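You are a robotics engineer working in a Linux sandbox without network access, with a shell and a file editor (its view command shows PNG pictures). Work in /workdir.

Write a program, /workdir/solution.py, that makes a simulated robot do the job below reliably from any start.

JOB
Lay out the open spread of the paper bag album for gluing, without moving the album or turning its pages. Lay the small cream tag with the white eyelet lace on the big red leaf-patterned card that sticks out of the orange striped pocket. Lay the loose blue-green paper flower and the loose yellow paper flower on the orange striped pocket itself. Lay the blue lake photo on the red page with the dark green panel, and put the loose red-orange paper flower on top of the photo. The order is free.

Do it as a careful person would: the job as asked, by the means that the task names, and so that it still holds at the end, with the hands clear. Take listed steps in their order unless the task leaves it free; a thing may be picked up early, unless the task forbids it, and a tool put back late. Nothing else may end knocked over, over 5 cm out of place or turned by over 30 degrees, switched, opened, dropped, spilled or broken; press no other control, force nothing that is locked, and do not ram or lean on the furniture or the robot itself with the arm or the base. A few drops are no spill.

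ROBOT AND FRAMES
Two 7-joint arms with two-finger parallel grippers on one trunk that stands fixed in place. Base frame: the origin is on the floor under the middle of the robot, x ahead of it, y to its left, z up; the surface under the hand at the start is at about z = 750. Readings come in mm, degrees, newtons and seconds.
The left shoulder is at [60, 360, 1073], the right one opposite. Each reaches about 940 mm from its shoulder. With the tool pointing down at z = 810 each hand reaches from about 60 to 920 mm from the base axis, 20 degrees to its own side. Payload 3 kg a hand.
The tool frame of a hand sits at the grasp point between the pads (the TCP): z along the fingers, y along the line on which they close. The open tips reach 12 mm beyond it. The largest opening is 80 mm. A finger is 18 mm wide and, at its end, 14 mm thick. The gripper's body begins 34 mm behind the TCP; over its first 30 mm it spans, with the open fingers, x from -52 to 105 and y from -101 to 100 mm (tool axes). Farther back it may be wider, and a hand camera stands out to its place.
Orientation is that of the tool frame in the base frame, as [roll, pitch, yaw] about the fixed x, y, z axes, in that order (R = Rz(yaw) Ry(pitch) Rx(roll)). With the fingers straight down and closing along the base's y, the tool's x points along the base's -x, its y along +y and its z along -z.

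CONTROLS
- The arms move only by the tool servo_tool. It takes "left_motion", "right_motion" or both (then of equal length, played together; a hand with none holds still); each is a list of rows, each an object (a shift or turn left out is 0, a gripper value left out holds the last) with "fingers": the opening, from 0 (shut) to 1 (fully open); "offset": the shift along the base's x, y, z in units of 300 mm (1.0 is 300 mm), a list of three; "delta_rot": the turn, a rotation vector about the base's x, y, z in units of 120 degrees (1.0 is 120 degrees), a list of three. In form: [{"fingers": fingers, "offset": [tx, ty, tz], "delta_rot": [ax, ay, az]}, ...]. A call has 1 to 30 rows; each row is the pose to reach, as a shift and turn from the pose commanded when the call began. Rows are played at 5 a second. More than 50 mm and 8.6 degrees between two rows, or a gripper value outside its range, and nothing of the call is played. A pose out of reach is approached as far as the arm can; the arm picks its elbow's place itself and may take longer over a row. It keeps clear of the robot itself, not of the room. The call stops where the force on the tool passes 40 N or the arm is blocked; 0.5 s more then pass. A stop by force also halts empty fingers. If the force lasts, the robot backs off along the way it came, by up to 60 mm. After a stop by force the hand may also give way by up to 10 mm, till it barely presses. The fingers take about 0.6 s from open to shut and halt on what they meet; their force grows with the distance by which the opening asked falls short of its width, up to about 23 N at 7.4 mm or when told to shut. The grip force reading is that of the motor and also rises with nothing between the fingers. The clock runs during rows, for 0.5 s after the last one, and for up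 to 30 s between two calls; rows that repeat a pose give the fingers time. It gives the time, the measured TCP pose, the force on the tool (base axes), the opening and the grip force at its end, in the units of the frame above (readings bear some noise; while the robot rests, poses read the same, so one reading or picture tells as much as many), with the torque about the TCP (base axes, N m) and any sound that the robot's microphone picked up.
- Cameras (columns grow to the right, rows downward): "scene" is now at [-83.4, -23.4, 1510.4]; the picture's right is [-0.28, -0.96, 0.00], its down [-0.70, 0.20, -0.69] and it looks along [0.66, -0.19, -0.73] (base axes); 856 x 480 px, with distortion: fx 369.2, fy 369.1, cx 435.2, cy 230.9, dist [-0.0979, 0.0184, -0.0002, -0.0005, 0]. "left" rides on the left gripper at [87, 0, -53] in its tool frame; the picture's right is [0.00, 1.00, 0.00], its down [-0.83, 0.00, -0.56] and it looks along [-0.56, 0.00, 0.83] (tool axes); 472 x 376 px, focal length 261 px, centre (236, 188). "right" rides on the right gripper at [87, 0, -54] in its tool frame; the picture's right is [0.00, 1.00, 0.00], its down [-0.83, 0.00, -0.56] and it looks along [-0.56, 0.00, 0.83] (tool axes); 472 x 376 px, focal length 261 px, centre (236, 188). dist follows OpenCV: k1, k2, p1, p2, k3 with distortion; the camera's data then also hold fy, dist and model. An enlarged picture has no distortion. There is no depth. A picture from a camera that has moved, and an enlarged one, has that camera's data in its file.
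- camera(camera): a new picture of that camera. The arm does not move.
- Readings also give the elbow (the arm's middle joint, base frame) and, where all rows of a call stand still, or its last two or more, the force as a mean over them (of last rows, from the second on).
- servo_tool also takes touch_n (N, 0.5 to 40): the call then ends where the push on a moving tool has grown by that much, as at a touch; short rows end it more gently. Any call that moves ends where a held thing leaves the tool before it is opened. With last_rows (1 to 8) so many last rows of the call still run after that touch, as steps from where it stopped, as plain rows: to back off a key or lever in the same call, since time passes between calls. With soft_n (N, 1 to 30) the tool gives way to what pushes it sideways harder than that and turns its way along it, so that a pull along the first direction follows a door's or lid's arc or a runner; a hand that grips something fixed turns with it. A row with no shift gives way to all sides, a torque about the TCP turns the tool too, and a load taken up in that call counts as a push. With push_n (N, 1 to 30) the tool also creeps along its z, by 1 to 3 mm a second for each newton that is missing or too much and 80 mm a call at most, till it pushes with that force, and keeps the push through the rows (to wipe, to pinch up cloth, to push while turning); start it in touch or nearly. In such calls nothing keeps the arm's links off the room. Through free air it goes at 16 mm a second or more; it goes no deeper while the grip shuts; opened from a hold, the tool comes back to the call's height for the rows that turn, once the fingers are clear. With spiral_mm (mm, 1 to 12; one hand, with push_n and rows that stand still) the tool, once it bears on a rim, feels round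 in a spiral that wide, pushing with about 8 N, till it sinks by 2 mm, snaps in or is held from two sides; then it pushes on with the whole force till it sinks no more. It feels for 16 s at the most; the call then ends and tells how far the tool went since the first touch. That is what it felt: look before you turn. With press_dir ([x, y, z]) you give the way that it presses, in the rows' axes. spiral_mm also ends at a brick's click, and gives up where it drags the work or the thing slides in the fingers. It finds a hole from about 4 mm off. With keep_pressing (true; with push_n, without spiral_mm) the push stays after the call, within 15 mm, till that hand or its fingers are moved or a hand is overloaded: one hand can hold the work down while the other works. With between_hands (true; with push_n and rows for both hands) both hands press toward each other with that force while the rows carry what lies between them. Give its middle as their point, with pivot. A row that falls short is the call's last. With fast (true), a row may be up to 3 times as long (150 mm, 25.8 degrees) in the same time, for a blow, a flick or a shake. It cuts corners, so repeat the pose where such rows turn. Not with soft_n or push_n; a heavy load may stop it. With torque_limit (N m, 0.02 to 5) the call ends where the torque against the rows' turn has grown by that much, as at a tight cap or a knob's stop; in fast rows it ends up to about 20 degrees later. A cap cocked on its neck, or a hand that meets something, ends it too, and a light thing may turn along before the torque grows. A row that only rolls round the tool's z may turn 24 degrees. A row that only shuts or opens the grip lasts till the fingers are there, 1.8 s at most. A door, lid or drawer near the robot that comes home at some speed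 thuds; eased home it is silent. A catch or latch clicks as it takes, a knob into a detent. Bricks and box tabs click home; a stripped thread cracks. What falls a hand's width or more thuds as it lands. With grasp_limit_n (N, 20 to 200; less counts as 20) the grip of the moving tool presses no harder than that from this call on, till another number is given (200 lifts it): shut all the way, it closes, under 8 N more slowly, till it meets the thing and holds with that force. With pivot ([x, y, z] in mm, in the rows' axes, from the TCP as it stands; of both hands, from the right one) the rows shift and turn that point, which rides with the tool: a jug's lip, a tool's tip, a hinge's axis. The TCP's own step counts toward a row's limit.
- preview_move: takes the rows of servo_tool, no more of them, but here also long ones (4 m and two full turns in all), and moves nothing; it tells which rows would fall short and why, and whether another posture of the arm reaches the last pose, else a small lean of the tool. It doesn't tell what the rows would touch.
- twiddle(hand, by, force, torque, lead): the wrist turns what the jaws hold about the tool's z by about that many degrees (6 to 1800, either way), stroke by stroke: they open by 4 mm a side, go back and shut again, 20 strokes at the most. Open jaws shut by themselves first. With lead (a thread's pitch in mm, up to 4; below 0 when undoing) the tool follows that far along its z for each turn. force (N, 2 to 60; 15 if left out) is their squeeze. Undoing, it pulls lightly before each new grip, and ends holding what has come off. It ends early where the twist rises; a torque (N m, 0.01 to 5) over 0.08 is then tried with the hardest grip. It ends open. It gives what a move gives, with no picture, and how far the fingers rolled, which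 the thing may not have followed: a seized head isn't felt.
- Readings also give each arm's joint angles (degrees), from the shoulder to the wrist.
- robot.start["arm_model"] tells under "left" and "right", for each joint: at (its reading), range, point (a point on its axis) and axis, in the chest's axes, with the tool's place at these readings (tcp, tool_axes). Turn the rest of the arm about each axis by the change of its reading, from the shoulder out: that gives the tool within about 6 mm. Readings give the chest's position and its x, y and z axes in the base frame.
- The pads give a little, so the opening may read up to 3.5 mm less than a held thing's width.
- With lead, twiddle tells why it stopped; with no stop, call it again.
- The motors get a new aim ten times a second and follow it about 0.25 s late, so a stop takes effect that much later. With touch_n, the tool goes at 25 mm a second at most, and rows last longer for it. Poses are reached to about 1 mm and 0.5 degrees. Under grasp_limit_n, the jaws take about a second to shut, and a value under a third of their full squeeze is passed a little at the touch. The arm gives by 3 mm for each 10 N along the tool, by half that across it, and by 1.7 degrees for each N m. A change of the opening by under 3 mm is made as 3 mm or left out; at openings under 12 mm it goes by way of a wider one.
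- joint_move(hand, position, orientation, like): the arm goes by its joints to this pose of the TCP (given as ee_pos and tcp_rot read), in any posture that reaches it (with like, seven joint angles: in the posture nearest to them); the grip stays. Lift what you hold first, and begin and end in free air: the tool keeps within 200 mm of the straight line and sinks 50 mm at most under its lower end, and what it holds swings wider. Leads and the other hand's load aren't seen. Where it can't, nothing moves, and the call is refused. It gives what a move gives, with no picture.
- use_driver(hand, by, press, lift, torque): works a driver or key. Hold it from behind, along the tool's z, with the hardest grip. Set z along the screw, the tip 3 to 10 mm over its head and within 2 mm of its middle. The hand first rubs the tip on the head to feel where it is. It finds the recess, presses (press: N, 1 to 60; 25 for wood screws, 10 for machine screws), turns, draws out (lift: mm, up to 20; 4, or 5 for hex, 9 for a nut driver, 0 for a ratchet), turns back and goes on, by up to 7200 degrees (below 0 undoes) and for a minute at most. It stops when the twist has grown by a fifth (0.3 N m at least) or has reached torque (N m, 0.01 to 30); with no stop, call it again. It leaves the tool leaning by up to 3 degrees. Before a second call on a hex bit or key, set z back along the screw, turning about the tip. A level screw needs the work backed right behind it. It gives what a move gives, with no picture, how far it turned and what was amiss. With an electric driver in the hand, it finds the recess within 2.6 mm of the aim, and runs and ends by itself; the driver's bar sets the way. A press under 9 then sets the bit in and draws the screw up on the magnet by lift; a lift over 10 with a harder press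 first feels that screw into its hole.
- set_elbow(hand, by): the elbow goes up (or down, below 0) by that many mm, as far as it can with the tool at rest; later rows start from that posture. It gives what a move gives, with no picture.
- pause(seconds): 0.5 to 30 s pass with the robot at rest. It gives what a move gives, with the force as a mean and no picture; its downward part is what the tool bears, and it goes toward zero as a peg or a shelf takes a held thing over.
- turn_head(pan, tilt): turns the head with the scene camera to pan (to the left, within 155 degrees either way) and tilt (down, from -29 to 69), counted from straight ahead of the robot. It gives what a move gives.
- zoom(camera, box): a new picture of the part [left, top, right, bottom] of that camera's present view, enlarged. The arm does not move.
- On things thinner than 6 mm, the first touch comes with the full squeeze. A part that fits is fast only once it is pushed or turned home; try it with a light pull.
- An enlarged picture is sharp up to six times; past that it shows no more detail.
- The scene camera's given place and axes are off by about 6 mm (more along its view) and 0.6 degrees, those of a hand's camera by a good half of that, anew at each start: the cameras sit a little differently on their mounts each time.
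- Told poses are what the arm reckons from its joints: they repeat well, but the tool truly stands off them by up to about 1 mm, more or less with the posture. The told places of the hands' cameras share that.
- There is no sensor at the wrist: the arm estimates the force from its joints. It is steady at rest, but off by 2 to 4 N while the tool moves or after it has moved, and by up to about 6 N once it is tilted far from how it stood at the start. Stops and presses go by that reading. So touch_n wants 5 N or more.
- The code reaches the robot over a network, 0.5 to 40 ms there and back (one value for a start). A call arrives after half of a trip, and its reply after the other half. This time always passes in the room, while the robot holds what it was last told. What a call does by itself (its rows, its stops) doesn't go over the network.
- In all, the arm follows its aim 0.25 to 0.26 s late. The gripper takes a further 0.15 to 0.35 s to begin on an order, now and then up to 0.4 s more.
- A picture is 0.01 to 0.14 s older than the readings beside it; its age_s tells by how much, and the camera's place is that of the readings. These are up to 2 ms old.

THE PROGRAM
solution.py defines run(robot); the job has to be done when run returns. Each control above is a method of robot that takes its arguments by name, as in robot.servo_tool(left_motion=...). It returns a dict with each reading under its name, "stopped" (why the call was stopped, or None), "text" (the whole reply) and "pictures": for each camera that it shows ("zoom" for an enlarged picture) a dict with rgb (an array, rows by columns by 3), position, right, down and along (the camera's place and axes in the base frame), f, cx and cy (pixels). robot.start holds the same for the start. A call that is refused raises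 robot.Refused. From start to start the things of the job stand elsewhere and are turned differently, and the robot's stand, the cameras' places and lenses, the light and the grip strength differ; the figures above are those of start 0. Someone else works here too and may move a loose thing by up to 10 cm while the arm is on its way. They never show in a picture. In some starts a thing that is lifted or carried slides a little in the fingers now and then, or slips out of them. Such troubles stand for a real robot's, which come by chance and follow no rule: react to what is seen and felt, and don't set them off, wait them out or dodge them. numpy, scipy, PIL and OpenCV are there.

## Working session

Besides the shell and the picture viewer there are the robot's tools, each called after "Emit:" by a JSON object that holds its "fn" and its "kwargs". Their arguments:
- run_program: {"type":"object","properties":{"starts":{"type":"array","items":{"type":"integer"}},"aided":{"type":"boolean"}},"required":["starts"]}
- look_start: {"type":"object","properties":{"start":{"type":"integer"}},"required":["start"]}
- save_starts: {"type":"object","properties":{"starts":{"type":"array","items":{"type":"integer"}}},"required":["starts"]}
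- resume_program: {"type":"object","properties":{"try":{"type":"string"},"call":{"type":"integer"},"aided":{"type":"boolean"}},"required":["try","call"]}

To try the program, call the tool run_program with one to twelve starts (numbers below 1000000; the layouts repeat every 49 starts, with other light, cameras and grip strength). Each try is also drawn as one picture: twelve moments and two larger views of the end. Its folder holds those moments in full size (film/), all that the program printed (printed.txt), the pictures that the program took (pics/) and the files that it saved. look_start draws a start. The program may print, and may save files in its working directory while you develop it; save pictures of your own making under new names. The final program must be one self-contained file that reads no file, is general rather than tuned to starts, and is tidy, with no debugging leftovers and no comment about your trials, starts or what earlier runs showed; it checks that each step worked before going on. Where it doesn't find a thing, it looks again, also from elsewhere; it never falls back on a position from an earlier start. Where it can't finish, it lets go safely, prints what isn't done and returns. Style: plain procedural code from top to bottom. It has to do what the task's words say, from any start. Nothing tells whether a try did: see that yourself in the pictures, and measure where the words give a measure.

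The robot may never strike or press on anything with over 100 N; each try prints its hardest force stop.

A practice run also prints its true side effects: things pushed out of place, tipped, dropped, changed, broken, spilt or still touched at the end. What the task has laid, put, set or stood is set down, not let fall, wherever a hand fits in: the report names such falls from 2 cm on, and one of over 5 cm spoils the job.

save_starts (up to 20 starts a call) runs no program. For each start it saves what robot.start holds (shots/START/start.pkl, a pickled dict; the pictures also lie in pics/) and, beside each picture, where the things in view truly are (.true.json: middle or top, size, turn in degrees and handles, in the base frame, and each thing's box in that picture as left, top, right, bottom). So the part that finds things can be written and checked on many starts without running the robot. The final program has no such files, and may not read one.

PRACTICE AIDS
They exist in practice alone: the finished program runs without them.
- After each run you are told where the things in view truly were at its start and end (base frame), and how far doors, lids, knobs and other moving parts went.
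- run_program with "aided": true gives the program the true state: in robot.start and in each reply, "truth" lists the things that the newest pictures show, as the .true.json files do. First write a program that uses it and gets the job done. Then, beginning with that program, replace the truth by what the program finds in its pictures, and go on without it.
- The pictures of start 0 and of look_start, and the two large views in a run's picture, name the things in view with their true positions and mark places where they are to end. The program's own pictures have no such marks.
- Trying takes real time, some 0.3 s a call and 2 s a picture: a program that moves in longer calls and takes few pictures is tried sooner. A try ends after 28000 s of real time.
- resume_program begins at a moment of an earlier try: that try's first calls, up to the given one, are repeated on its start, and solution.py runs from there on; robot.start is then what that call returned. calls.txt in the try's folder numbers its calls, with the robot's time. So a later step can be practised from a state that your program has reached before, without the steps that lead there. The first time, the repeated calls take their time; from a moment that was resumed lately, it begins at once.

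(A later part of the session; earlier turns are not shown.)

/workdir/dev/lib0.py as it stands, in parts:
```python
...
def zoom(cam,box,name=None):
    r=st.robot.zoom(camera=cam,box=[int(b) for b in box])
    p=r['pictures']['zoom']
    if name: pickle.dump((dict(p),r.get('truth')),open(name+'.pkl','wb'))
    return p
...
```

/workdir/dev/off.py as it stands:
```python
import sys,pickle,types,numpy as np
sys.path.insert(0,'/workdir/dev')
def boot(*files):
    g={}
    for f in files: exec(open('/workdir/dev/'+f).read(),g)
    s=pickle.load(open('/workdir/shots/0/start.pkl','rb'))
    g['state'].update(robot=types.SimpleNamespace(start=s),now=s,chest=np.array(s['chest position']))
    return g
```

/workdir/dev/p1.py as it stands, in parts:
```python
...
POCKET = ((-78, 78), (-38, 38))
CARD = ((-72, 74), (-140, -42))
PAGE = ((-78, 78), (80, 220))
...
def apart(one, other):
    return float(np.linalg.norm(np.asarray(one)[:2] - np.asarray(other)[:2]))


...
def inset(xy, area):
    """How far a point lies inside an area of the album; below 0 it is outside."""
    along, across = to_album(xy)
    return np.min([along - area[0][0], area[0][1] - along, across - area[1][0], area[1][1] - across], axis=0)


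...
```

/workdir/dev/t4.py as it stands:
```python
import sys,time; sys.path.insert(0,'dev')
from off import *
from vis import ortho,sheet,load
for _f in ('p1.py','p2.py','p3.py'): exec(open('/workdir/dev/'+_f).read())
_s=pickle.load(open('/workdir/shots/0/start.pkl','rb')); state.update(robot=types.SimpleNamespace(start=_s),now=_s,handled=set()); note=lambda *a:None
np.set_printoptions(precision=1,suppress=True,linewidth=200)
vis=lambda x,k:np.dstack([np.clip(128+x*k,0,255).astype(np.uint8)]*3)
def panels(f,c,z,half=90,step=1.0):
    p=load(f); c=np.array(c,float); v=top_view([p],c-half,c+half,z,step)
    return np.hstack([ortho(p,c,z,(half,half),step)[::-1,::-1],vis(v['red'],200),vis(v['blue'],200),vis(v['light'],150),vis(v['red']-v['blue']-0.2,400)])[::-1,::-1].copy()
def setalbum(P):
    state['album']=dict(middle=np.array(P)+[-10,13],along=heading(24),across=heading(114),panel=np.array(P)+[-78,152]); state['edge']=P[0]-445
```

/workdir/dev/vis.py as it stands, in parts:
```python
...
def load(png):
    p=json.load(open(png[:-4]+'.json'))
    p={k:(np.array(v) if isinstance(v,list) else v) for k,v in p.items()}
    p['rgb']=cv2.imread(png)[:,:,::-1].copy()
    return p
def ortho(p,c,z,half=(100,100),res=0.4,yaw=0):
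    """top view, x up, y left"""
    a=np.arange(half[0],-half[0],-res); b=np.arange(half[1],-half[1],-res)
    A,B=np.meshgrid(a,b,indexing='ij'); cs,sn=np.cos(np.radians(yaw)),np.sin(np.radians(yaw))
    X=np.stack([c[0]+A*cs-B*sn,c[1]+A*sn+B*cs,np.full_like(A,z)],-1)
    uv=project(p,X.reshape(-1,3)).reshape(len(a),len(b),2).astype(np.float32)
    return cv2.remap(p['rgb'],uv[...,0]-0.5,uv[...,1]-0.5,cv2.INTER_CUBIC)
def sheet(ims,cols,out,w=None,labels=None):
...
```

Emit:
{"fn": "run_program", "kwargs": {"starts": [94,97,200,207,214,221]}}

```text
start 94: the program ran to its end; ended at 266 s after 145 calls; force stops 2, the hardest at 40 N; side effects: none; picture: runs/050_start94/film.png
truly, at the start (base frame, mm): paper flower middle [446.0, -97.0, 752.0], turned 173.0 degrees; striped album page middle [710.0, -133.0, 782.0], turned to -0.0 degrees (shut 0.0, open 180.0); lace tag middle [436.0, -353.0, 751.0], turned 178.0 degrees; floral pull-out card middle [754.0, -212.0, 784.0], turned -66.0 degrees; old lake photo middle [461.0, 296.0, 750.0], turned -84.0 degrees; red album page middle [644.0, 13.0, 766.0], turned to 180.5 degrees (shut 0.0, open 180.0); paper flower middle [346.0, -151.0, 752.0], turned 140.0 degrees; paper flower middle [468.0, 58.0, 752.0], turned 29.0 degrees; album tie middle [643.0, 131.0, 752.0]; chipboard card middle [595.0, 245.0, 750.0], turned -87.0 degrees; album tie middle [662.0, 123.0, 752.0]; eyelet lace middle [382.0, -354.0, 754.0], its own corners [[409.0, -340.0, 759.0], [359.0, -336.0, 754.0], [353.0, -365.0, 755.0], [409.0, -370.0, 757.0]], 72% lying open; chipboard card middle [690.0, 250.0, 750.0], turned -94.0 degrees; journal card middle [635.0, 29.0, 766.0], turned 114.0 degrees; album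 cover middle [642.0, 13.0, 756.0], turned to 180.5 degrees (shut 0.0, open 180.0); blank photo card middle [785.0, 250.0, 750.0], turned -86.0 degrees
truly, at the end (base frame, mm): paper flower middle [721.0, -112.0, 790.0], turned 160.0 degrees; striped album page middle [710.0, -133.0, 782.0], turned to -0.0 degrees (shut 0.0, open 180.0); lace tag middle [738.0, -200.0, 786.0], turned -170.0 degrees; floral pull-out card middle [753.0, -211.0, 784.0], turned -66.0 degrees; old lake photo middle [638.0, 4.0, 769.0], turned -67.0 degrees; red album page middle [644.0, 13.0, 766.0], turned to 180.5 degrees (shut 0.0, open 180.0); paper flower middle [670.0, -134.0, 790.0], turned 127.0 degrees; paper flower middle [635.0, 4.0, 772.0], turned 64.0 degrees; colored pencil middle [385.0, 634.0, 753.0], turned -117.0 degrees; colored pencil middle [398.0, 701.0, 753.0], turned -103.0 degrees; rubber stamp middle [575.0, -575.0, 764.0], turned -84.0 degrees; torn blotted tag middle [578.0, 515.0, 750.0], turned -76.0 degrees; colored pencil middle [406.0, 744.0, 753.0], turned -97.0 degrees; rubber stamp middle [635.0, -572.0, 764.0], turned -95.0 degrees; chipboard tag middle [585.0, 380.0, 750.0], turned -2.0 degrees; embosser crank middle [597.0, -840.0, 867.0], turned to 0.0 degrees (shut 0.0, open 1800.0)
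truly, parts that move: striped album page turns from 0 (shut) to 180 (open) degrees: -0 at the start, -0 to -0 on the way, -0 at the end; red album page turns from 0 (shut) to 180 (open) degrees: 180.5 at the start, 180.5 to 180.5 on the way, 180.5 at the end; album cover turns from 0 (shut) to 180 (open) degrees: 180.5 at the start, 180.1 to 180.5 on the way, 180.5 at the end; olive album page turns from 0 (shut) to 180 (open) degrees: -0 at the start, -0 to -0 on the way, -0 at the end; brown album page turns from 0 (shut) to 180 (open) degrees: -0 at the start, -0 to -0 on the way, -0 at the end; hole punch lever turns from 0 (shut) to 22 (open) degrees: -0 at the start, -0 to -0 on the way, -0 at the end; embosser crank turns from 0 (shut) to 1800 (open) degrees: 0 at the start, 0 to 0 on the way, 0 at the end
All five things lie in their places.

start 97: the program ran to its end; ended at 247 s after 141 calls; force stops 0; side effects: none; picture: runs/050_start97/film.png
truly, at the start (base frame, mm): paper flower middle [393.0, -116.0, 752.0], turned -21.0 degrees; striped album page middle [760.0, -33.0, 782.0], turned to -0.0 degrees (shut 0.0, open 180.0); lace tag middle [376.0, -227.0, 751.0], turned 48.0 degrees; floral pull-out card middle [804.0, -112.0, 784.0], turned -66.0 degrees; old lake photo middle [383.0, 18.0, 750.0], turned -178.0 degrees; red album page middle [694.0, 113.0, 766.0], turned to 180.5 degrees (shut 0.0, open 180.0); paper flower middle [513.0, -233.0, 752.0], turned -138.0 degrees; paper flower middle [561.0, 141.0, 752.0], turned -133.0 degrees; rubber stamp middle [625.0, -475.0, 764.0], turned -84.0 degrees; album tie middle [693.0, 231.0, 752.0]; journal card middle [685.0, 129.0, 766.0], turned 114.0 degrees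; album tie middle [712.0, 223.0, 752.0]; album cover middle [692.0, 113.0, 756.0], turned to 180.5 degrees (shut 0.0, open 180.0); rubber stamp middle [685.0, -472.0, 764.0], turned -95.0 degrees; chipboard card middle [645.0, 345.0, 750.0], turned -87.0 degrees; eyelet lace middle [410.0, -186.0, 754.0], its own corners [[403.0, -215.0, 759.0], [439.0, -180.0, 754.0], [420.0, -157.0, 755.0], [380.0, -196.0, 757.0]], 72% lying open
truly, at the end (base frame, mm): paper flower middle [775.0, -10.0, 790.0], turned -61.0 degrees; striped album page middle [760.0, -33.0, 782.0], turned to -0.0 degrees (shut 0.0, open 180.0); lace tag middle [791.0, -97.0, 786.0], turned -165.0 degrees; floral pull-out card middle [804.0, -111.0, 784.0], turned -66.0 degrees; old lake photo middle [686.0, 107.0, 769.0], turned 114.0 degrees; red album page middle [694.0, 113.0, 766.0], turned to 180.5 degrees (shut 0.0, open 180.0); paper flower middle [726.0, -34.0, 790.0], turned -126.0 degrees; paper flower middle [684.0, 109.0, 772.0], turned -109.0 degrees; colored pencil middle [435.0, 734.0, 753.0], turned -117.0 degrees; rubber stamp middle [625.0, -475.0, 764.0], turned -84.0 degrees; embosser crank middle [647.0, -740.0, 867.0], turned to 0.0 degrees (shut 0.0, open 1800.0); torn blotted tag middle [628.0, 615.0, 750.0], turned -76.0 degrees; chipboard tag middle [635.0, 480.0, 750.0], turned -2.0 degrees; colored pencil middle [448.0, 801.0, 753.0], turned -103.0 degrees; rubber stamp middle [685.0, -472.0, 764.0], turned -95.0 degrees; colored pencil middle [456.0, 844.0, 753.0], turned -97.0 degrees
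truly, parts that move: striped album page turns from 0 (shut) to 180 (open) degrees: -0 at the start, -0 to -0 on the way, -0 at the end; red album page turns from 0 (shut) to 180 (open) degrees: 180.5 at the start, 180.5 to 180.5 on the way, 180.5 at the end; album cover turns from 0 (shut) to 180 (open) degrees: 180.5 at the start, 179.8 to 180.5 on the way, 180.5 at the end; embosser crank turns from 0 (shut) to 1800 (open) degrees: 0 at the start, 0 to 0 on the way, 0 at the end; olive album page turns from 0 (shut) to 180 (open) degrees: -0 at the start, -0 to -0 on the way, -0 at the end; brown album page turns from 0 (shut) to 180 (open) degrees: -0 at the start, -0 to -0 on the way, -0 at the end
All five things lie in their places.

start 200: the program ran to its end; ended at 372 s after 206 calls; force stops 1, the hardest at 40 N; side effects: none; picture: runs/050_start200/film.png
truly, at the start (base frame, mm): paper flower middle [625.0, -65.0, 752.0], turned -89.0 degrees; striped album page middle [860.0, 17.0, 782.0], turned to -0.0 degrees (shut 0.0, open 180.0); lace tag middle [527.0, -117.0, 751.0], turned 136.0 degrees; floral pull-out card middle [904.0, -62.0, 784.0], turned -66.0 degrees; old lake photo middle [490.0, 183.0, 750.0], turned -44.0 degrees; red album page middle [794.0, 163.0, 766.0], turned to 180.5 degrees (shut 0.0, open 180.0); paper flower middle [618.0, -281.0, 752.0], turned 141.0 degrees; paper flower middle [482.0, 63.0, 752.0], turned -145.0 degrees; eyelet lace middle [486.0, -81.0, 754.0], its own corners [[515.0, -89.0, 759.0], [481.0, -52.0, 754.0], [457.0, -71.0, 755.0], [495.0, -112.0, 757.0]], 72% lying open; journal card middle [785.0, 179.0, 766.0], turned 114.0 degrees; album cover middle [792.0,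 163.0, 756.0], turned to 180.5 degrees (shut 0.0, open 180.0); album tie middle [793.0, 281.0, 752.0]; rubber stamp middle [725.0, -425.0, 764.0], turned -84.0 degrees; album tie middle [812.0, 273.0, 752.0]; album tie middle [809.0, -107.0, 753.0]; chipboard card middle [745.0, 395.0, 750.0], turned -87.0 degrees
truly, at the end (base frame, mm): paper flower middle [853.0, 33.0, 790.0], turned -40.0 degrees; striped album page middle [860.0, 17.0, 782.0], turned to -0.0 degrees (shut 0.0, open 180.0); lace tag middle [866.0, -54.0, 786.0], turned -151.0 degrees; floral pull-out card middle [903.0, -60.0, 784.0], turned -66.0 degrees; old lake photo middle [788.0, 159.0, 769.0], turned -67.0 degrees; red album page middle [794.0, 163.0, 766.0], turned to 180.5 degrees (shut 0.0, open 180.0); paper flower middle [807.0, 13.0, 790.0], turned 159.0 degrees; paper flower middle [785.0, 163.0, 772.0], turned -110.0 degrees; colored pencil middle [535.0, 784.0, 753.0], turned -117.0 degrees; chipboard offcut middle [542.0, -798.0, 752.0], turned -42.0 degrees; chipboard offcut middle [540.0, -800.0, 750.0], turned -78.0 degrees; embosser crank middle [747.0, -690.0, 867.0], turned to 0.0 degrees (shut 0.0, open 1800.0); chipboard offcut middle [552.0, -808.0, 751.0], turned -112.0 degrees; rubber stamp middle [725.0, -425.0, 764.0], turned -84.0 degrees; chipboard tag middle [735.0, 530.0, 750.0], turned -2.0 degrees; colored pencil middle [548.0, 851.0, 753.0], turned -103.0 degrees
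truly, parts that move: striped album page turns from 0 (shut) to 180 (open) degrees: -0 at the start, -0 to -0 on the way, -0 at the end; red album page turns from 0 (shut) to 180 (open) degrees: 180.5 at the start, 180.5 to 180.5 on the way, 180.5 at the end; album cover turns from 0 (shut) to 180 (open) degrees: 180.5 at the start, 179.1 to 180.5 on the way, 180.5 at the end; embosser crank turns from 0 (shut) to 1800 (open) degrees: 0 at the start, 0 to 0 on the way, 0 at the end; olive album page turns from 0 (shut) to 180 (open) degrees: -0 at the start, -0 to -0 on the way, -0 at the end; brown album page turns from 0 (shut) to 180 (open) degrees: -0 at the start, -0 to -0 on the way, -0 at the end
photo: it slipped out of the fingers
All five things lie in their places.

start 207: the program ran to its end; ended at 302 s after 166 calls; force stops 0; side effects: none; picture: runs/050_start207/film.png
truly, at the start (base frame, mm): paper flower middle [566.0, 281.0, 752.0], turned 140.0 degrees; striped album page middle [760.0, 17.0, 782.0], turned to -0.0 degrees (shut 0.0, open 180.0); lace tag middle [358.0, -389.0, 751.0], turned 114.0 degrees; floral pull-out card middle [804.0, -62.0, 784.0], turned -66.0 degrees; old lake photo middle [524.0, 380.0, 750.0], turned 3.0 degrees; red album page middle [694.0, 163.0, 766.0], turned to 180.5 degrees (shut 0.0, open 180.0); paper flower middle [437.0, -98.0, 752.0], turned -142.0 degrees; paper flower middle [484.0, 167.0, 752.0], turned -106.0 degrees; chipboard card middle [645.0, 395.0, 750.0], turned -87.0 degrees; album tie middle [693.0, 281.0, 752.0]; journal card middle [685.0, 179.0, 766.0], turned 114.0 degrees; album tie middle [712.0, 273.0, 752.0]; album cover middle [692.0, 163.0,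 756.0], turned to 180.5 degrees (shut 0.0, open 180.0); chipboard card middle [740.0, 400.0, 750.0], turned -94.0 degrees; chipboard tag middle [635.0, 530.0, 750.0], turned -2.0 degrees; eyelet lace middle [334.0, -340.0, 754.0], its own corners [[358.0, -359.0, 759.0], [340.0, -311.0, 754.0], [311.0, -319.0, 755.0], [331.0, -372.0, 757.0]], 72% lying open
truly, at the end (base frame, mm): paper flower middle [777.0, 37.0, 790.0], turned 145.0 degrees; striped album page middle [760.0, 17.0, 782.0], turned to -0.0 degrees (shut 0.0, open 180.0); lace tag middle [797.0, -66.0, 785.0], turned 178.0 degrees; floral pull-out card middle [803.0, -59.0, 784.0], turned -66.0 degrees; old lake photo middle [686.0, 157.0, 769.0], turned -67.0 degrees; red album page middle [693.0, 163.0, 766.0], turned to 180.5 degrees (shut 0.0, open 180.0); paper flower middle [729.0, 16.0, 790.0], turned -150.0 degrees; paper flower middle [687.0, 156.0, 772.0], turned -82.0 degrees; embosser crank middle [647.0, -690.0, 867.0], turned to 0.0 degrees (shut 0.0, open 1800.0); chipboard tag middle [635.0, 530.0, 750.0], turned -2.0 degrees; rubber stamp middle [625.0, -425.0, 764.0], turned -84.0 degrees; colored pencil middle [435.0, 784.0, 753.0], turned -117.0 degrees; chipboard offcut middle [442.0, -798.0, 752.0], turned -42.0 degrees; torn blotted tag middle [628.0, 665.0, 750.0], turned -76.0 degrees; chipboard offcut middle [440.0, -800.0, 750.0], turned -78.0 degrees; chipboard offcut middle [452.0, -808.0, 751.0], turned -112.0 degrees
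truly, parts that move: striped album page turns from 0 (shut) to 180 (open) degrees: -0 at the start, -0 to -0 on the way, -0 at the end; red album page turns from 0 (shut) to 180 (open) degrees: 180.5 at the start, 180.5 to 180.5 on the way, 180.5 at the end; album cover turns from 0 (shut) to 180 (open) degrees: 180.5 at the start, 179.9 to 180.5 on the way, 180.5 at the end; embosser crank turns from 0 (shut) to 1800 (open) degrees: 0 at the start, 0 to 0 on the way, 0 at the end; olive album page turns from 0 (shut) to 180 (open) degrees: -0 at the start, -0 to -0 on the way, -0 at the end; brown album page turns from 0 (shut) to 180 (open) degrees: -0 at the start, -0 to -0 on the way, -0 at the end; embosser pressure plate turns from 0 (shut) to 105 (open) degrees: -0 at the start, -0 to -0 on the way, -0 at the end; embosser bed slides from 0 (shut) to 188 (open) mm: 0 at the start, 0 to 0 on the way, 0 at the end
All five things lie in their places.

start 214: the program ran to its end; ended at 284 s after 158 calls; force stops 0; side effects: none; picture: runs/050_start214/film.png
truly, at the start (base frame, mm): paper flower middle [428.0, -17.0, 752.0], turned -28.0 degrees; striped album page middle [810.0, -33.0, 782.0], turned to -0.0 degrees (shut 0.0, open 180.0); lace tag middle [498.0, -485.0, 751.0], turned 139.0 degrees; floral pull-out card middle [854.0, -111.0, 784.0], turned -66.0 degrees; old lake photo middle [414.0, 279.0, 750.0], turned -156.0 degrees; red album page middle [744.0, 113.0, 766.0], turned to 180.5 degrees (shut 0.0, open 180.0); paper flower middle [557.0, -219.0, 752.0], turned 107.0 degrees; paper flower middle [624.0, 162.0, 752.0], turned 23.0 degrees; eyelet lace middle [456.0, -451.0, 754.0], its own corners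 [[485.0, -458.0, 759.0], [449.0, -422.0, 754.0], [426.0, -442.0, 755.0], [466.0, -481.0, 757.0]], 72% lying open; chipboard card middle [695.0, 345.0, 750.0], turned -87.0 degrees; album tie middle [743.0, 231.0, 752.0]; album tie middle [762.0, 224.0, 752.0]; journal card middle [735.0, 130.0, 766.0], turned 114.0 degrees; album cover middle [742.0, 113.0, 756.0], turned to 180.5 degrees (shut 0.0, open 180.0); chipboard card middle [790.0, 350.0, 750.0], turned -94.0 degrees; rubber stamp middle [675.0, -475.0, 764.0], turned -84.0 degrees
truly, at the end (base frame, mm): paper flower middle [821.0, -7.0, 790.0], turned -47.0 degrees; striped album page middle [810.0, -33.0, 782.0], turned to -0.0 degrees (shut 0.0, open 180.0); lace tag middle [839.0, -97.0, 786.0], turned -158.0 degrees; floral pull-out card middle [854.0, -111.0, 784.0], turned -66.0 degrees; old lake photo middle [733.0, 110.0, 769.0], turned 114.0 degrees; red album page middle [744.0, 113.0, 766.0], turned to 180.5 degrees (shut 0.0, open 180.0); paper flower middle [772.0, -29.0, 790.0], turned 130.0 degrees; paper flower middle [731.0, 113.0, 772.0], turned 41.0 degrees; colored pencil middle [485.0, 734.0, 753.0], turned -117.0 degrees; rubber stamp middle [675.0, -475.0, 764.0], turned -84.0 degrees; colored pencil middle [498.0, 801.0, 753.0], turned -103.0 degrees; embosser crank middle [698.0, -740.0, 867.0], turned to 0.0 degrees (shut 0.0, open 1800.0); torn blotted tag middle [678.0, 615.0, 750.0], turned -76.0 degrees; chipboard tag middle [685.0, 480.0, 750.0], turned -2.0 degrees; colored pencil middle [505.0, 845.0, 753.0], turned -97.0 degrees; chipboard offcut middle [492.0, -848.0, 752.0], turned -42.0 degrees
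truly, parts that move: striped album page turns from 0 (shut) to 180 (open) degrees: -0 at the start, -0 to -0 on the way, -0 at the end; red album page turns from 0 (shut) to 180 (open) degrees: 180.5 at the start, 180.5 to 180.5 on the way, 180.5 at the end; album cover turns from 0 (shut) to 180 (open) degrees: 180.5 at the start, 179.2 to 180.5 on the way, 180.5 at the end; embosser crank turns from 0 (shut) to 1800 (open) degrees: 0 at the start, 0 to 0 on the way, 0 at the end; olive album page turns from 0 (shut) to 180 (open) degrees: -0 at the start, -0 to -0 on the way, -0 at the end; brown album page turns from 0 (shut) to 180 (open) degrees: -0 at the start, -0 to -0 on the way, -0 at the end; top drawer pedestal drawer slides from 0 (shut) to 455 (open) mm: 0 at the start, 0 to 0 on the way, 0 at the end
All five things lie in their places.

start 221: the program ran to its end; ended at 279 s after 155 calls; force stops 0; side effects: none; picture: runs/050_start221/film.png
truly, at the start (base frame, mm): paper flower middle [453.0, 118.0, 752.0], turned -140.0 degrees; striped album page middle [810.0, 17.0, 782.0], turned to -0.0 degrees (shut 0.0, open 180.0); lace tag middle [499.0, -185.0, 751.0], turned -53.0 degrees; floral pull-out card middle [854.0, -61.0, 784.0], turned -66.0 degrees; old lake photo middle [499.0, 396.0, 750.0], turned -5.0 degrees; red album page middle [744.0, 163.0, 766.0], turned to 180.5 degrees (shut 0.0, open 180.0); paper flower middle [616.0, -21.0, 752.0], turned 12.0 degrees; paper flower middle [574.0, 105.0, 752.0], turned -168.0 degrees; eyelet lace middle [533.0, -227.0, 754.0], its own corners [[506.0, -214.0, 759.0], [534.0, -256.0, 754.0], [560.0, -242.0, 755.0], [529.0, -195.0, 757.0]], 72% lying open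; chipboard card middle [695.0, 395.0, 750.0], turned -87.0 degrees; album tie middle [759.0, -107.0, 753.0]; album tie middle [743.0, 281.0, 752.0]; album tie middle [778.0, -130.0, 753.0]; album tie middle [762.0, 274.0, 752.0]; journal card middle [735.0, 180.0, 766.0], turned 114.0 degrees; grid craft mat middle [809.0, -129.0, 751.0], turned -90.0 degrees
truly, at the end (base frame, mm): paper flower middle [824.0, 37.0, 790.0], turned -109.0 degrees; striped album page middle [809.0, 16.0, 782.0], turned to -0.0 degrees (shut 0.0, open 180.0); lace tag middle [840.0, -54.0, 786.0], turned -159.0 degrees; floral pull-out card middle [853.0, -62.0, 784.0], turned -66.0 degrees; old lake photo middle [737.0, 157.0, 769.0], turned -66.0 degrees; red album page middle [742.0, 161.0, 766.0], turned to 180.5 degrees (shut 0.0, open 180.0); paper flower middle [777.0, 17.0, 790.0], turned 45.0 degrees; paper flower middle [734.0, 158.0, 772.0], turned -143.0 degrees; embosser crank middle [698.0, -690.0, 867.0], turned to 0.0 degrees (shut 0.0, open 1800.0); colored pencil middle [485.0, 784.0, 753.0], turned -117.0 degrees; chipboard offcut middle [492.0, -798.0, 752.0], turned -42.0 degrees; chipboard offcut middle [490.0, -800.0, 750.0], turned -78.0 degrees; chipboard tag middle [685.0, 530.0, 750.0], turned -2.0 degrees; rubber stamp middle [675.0, -425.0, 764.0], turned -84.0 degrees; chipboard offcut middle [502.0, -808.0, 751.0], turned -112.0 degrees; torn blotted tag middle [678.0, 665.0, 750.0], turned -76.0 degrees
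truly, parts that move: striped album page turns from 0 (shut) to 180 (open) degrees: -0 at the start, -0 to -0 on the way, -0 at the end; red album page turns from 0 (shut) to 180 (open) degrees: 180.5 at the start, 180.5 to 180.5 on the way, 180.5 at the end; olive album page turns from 0 (shut) to 180 (open) degrees: -0 at the start, -0 to -0 on the way, -0 at the end; brown album page turns from 0 (shut) to 180 (open) degrees: -0 at the start, -0 to -0 on the way, -0 at the end; embosser crank turns from 0 (shut) to 1800 (open) degrees: 0 at the start, 0 to 0 on the way, 0 at the end; album cover turns from 0 (shut) to 180 (open) degrees: 180.5 at the start, 179.9 to 180.5 on the way, 180.5 at the end
All five things lie in their places.
```

```bash
cd /workdir && cat > tmp/end2.py <<'E'
exec(open('/workdir/dev/t4.py').read())
import glob,sys
E=eval(open(sys.argv[1]).read())
ims=[]
for s,(P,t,b,y,ph,r) in E.items():
    setalbum(P)
    print(s,'inset tag %.0f blue %.0f yellow %.0f photo %.0f | flowers apart %.0f, red off photo middle %.0f'%(inset(t,CARD),inset(b,POCKET),inset(y,POCKET),inset(ph,PAGE),apart(b,y),apart(r,ph)))
    f=sorted(glob.glob(f'runs/*_start{s}/pics/*zoom.png'))[-1]
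    ims.append(ortho(load(f),np.array(P)+[-15.,35],780,(170,250),1.0).copy())
sheet(ims,3,'tmp/s.png',1200)
E
cat > tmp/e1.txt <<'E'
{94:((710,-133),(738,-200),(721,-112),(670,-134),(638,4),(635,4)),
97:((760,-33),(791,-97),(775,-10),(726,-34),(686,107),(684,109)),
200:((860,17),(866,-54),(853,33),(807,13),(788,159),(785,163)),
207:((760,17),(797,-66),(777,37),(729,16),(686,157),(687,156)),
214:((810,-33),(839,-97),(821,-7),(772,-29),(733,110),(731,113)),
221:((810,17),(840,-54),(824,37),(777,17),(737,157),(734,158))}
E
python3 tmp/end2.py tmp/e1.txt
```

```text
94 inset tag 47 blue 37 yellow 37 photo 58 | flowers apart 56, red off photo middle 3
97 inset tag 45 blue 37 yellow 35 photo 62 | flowers apart 55, red off photo middle 3
200 inset tag 41 blue 36 yellow 32 photo 63 | flowers apart 50, red off photo middle 5
207 inset tag 33 blue 33 yellow 34 photo 62 | flowers apart 52, red off photo middle 1
214 inset tag 44 blue 35 yellow 35 photo 66 | flowers apart 54, red off photo middle 4
221 inset tag 47 blue 35 yellow 35 photo 62 | flowers apart 51, red off photo middle 3
```

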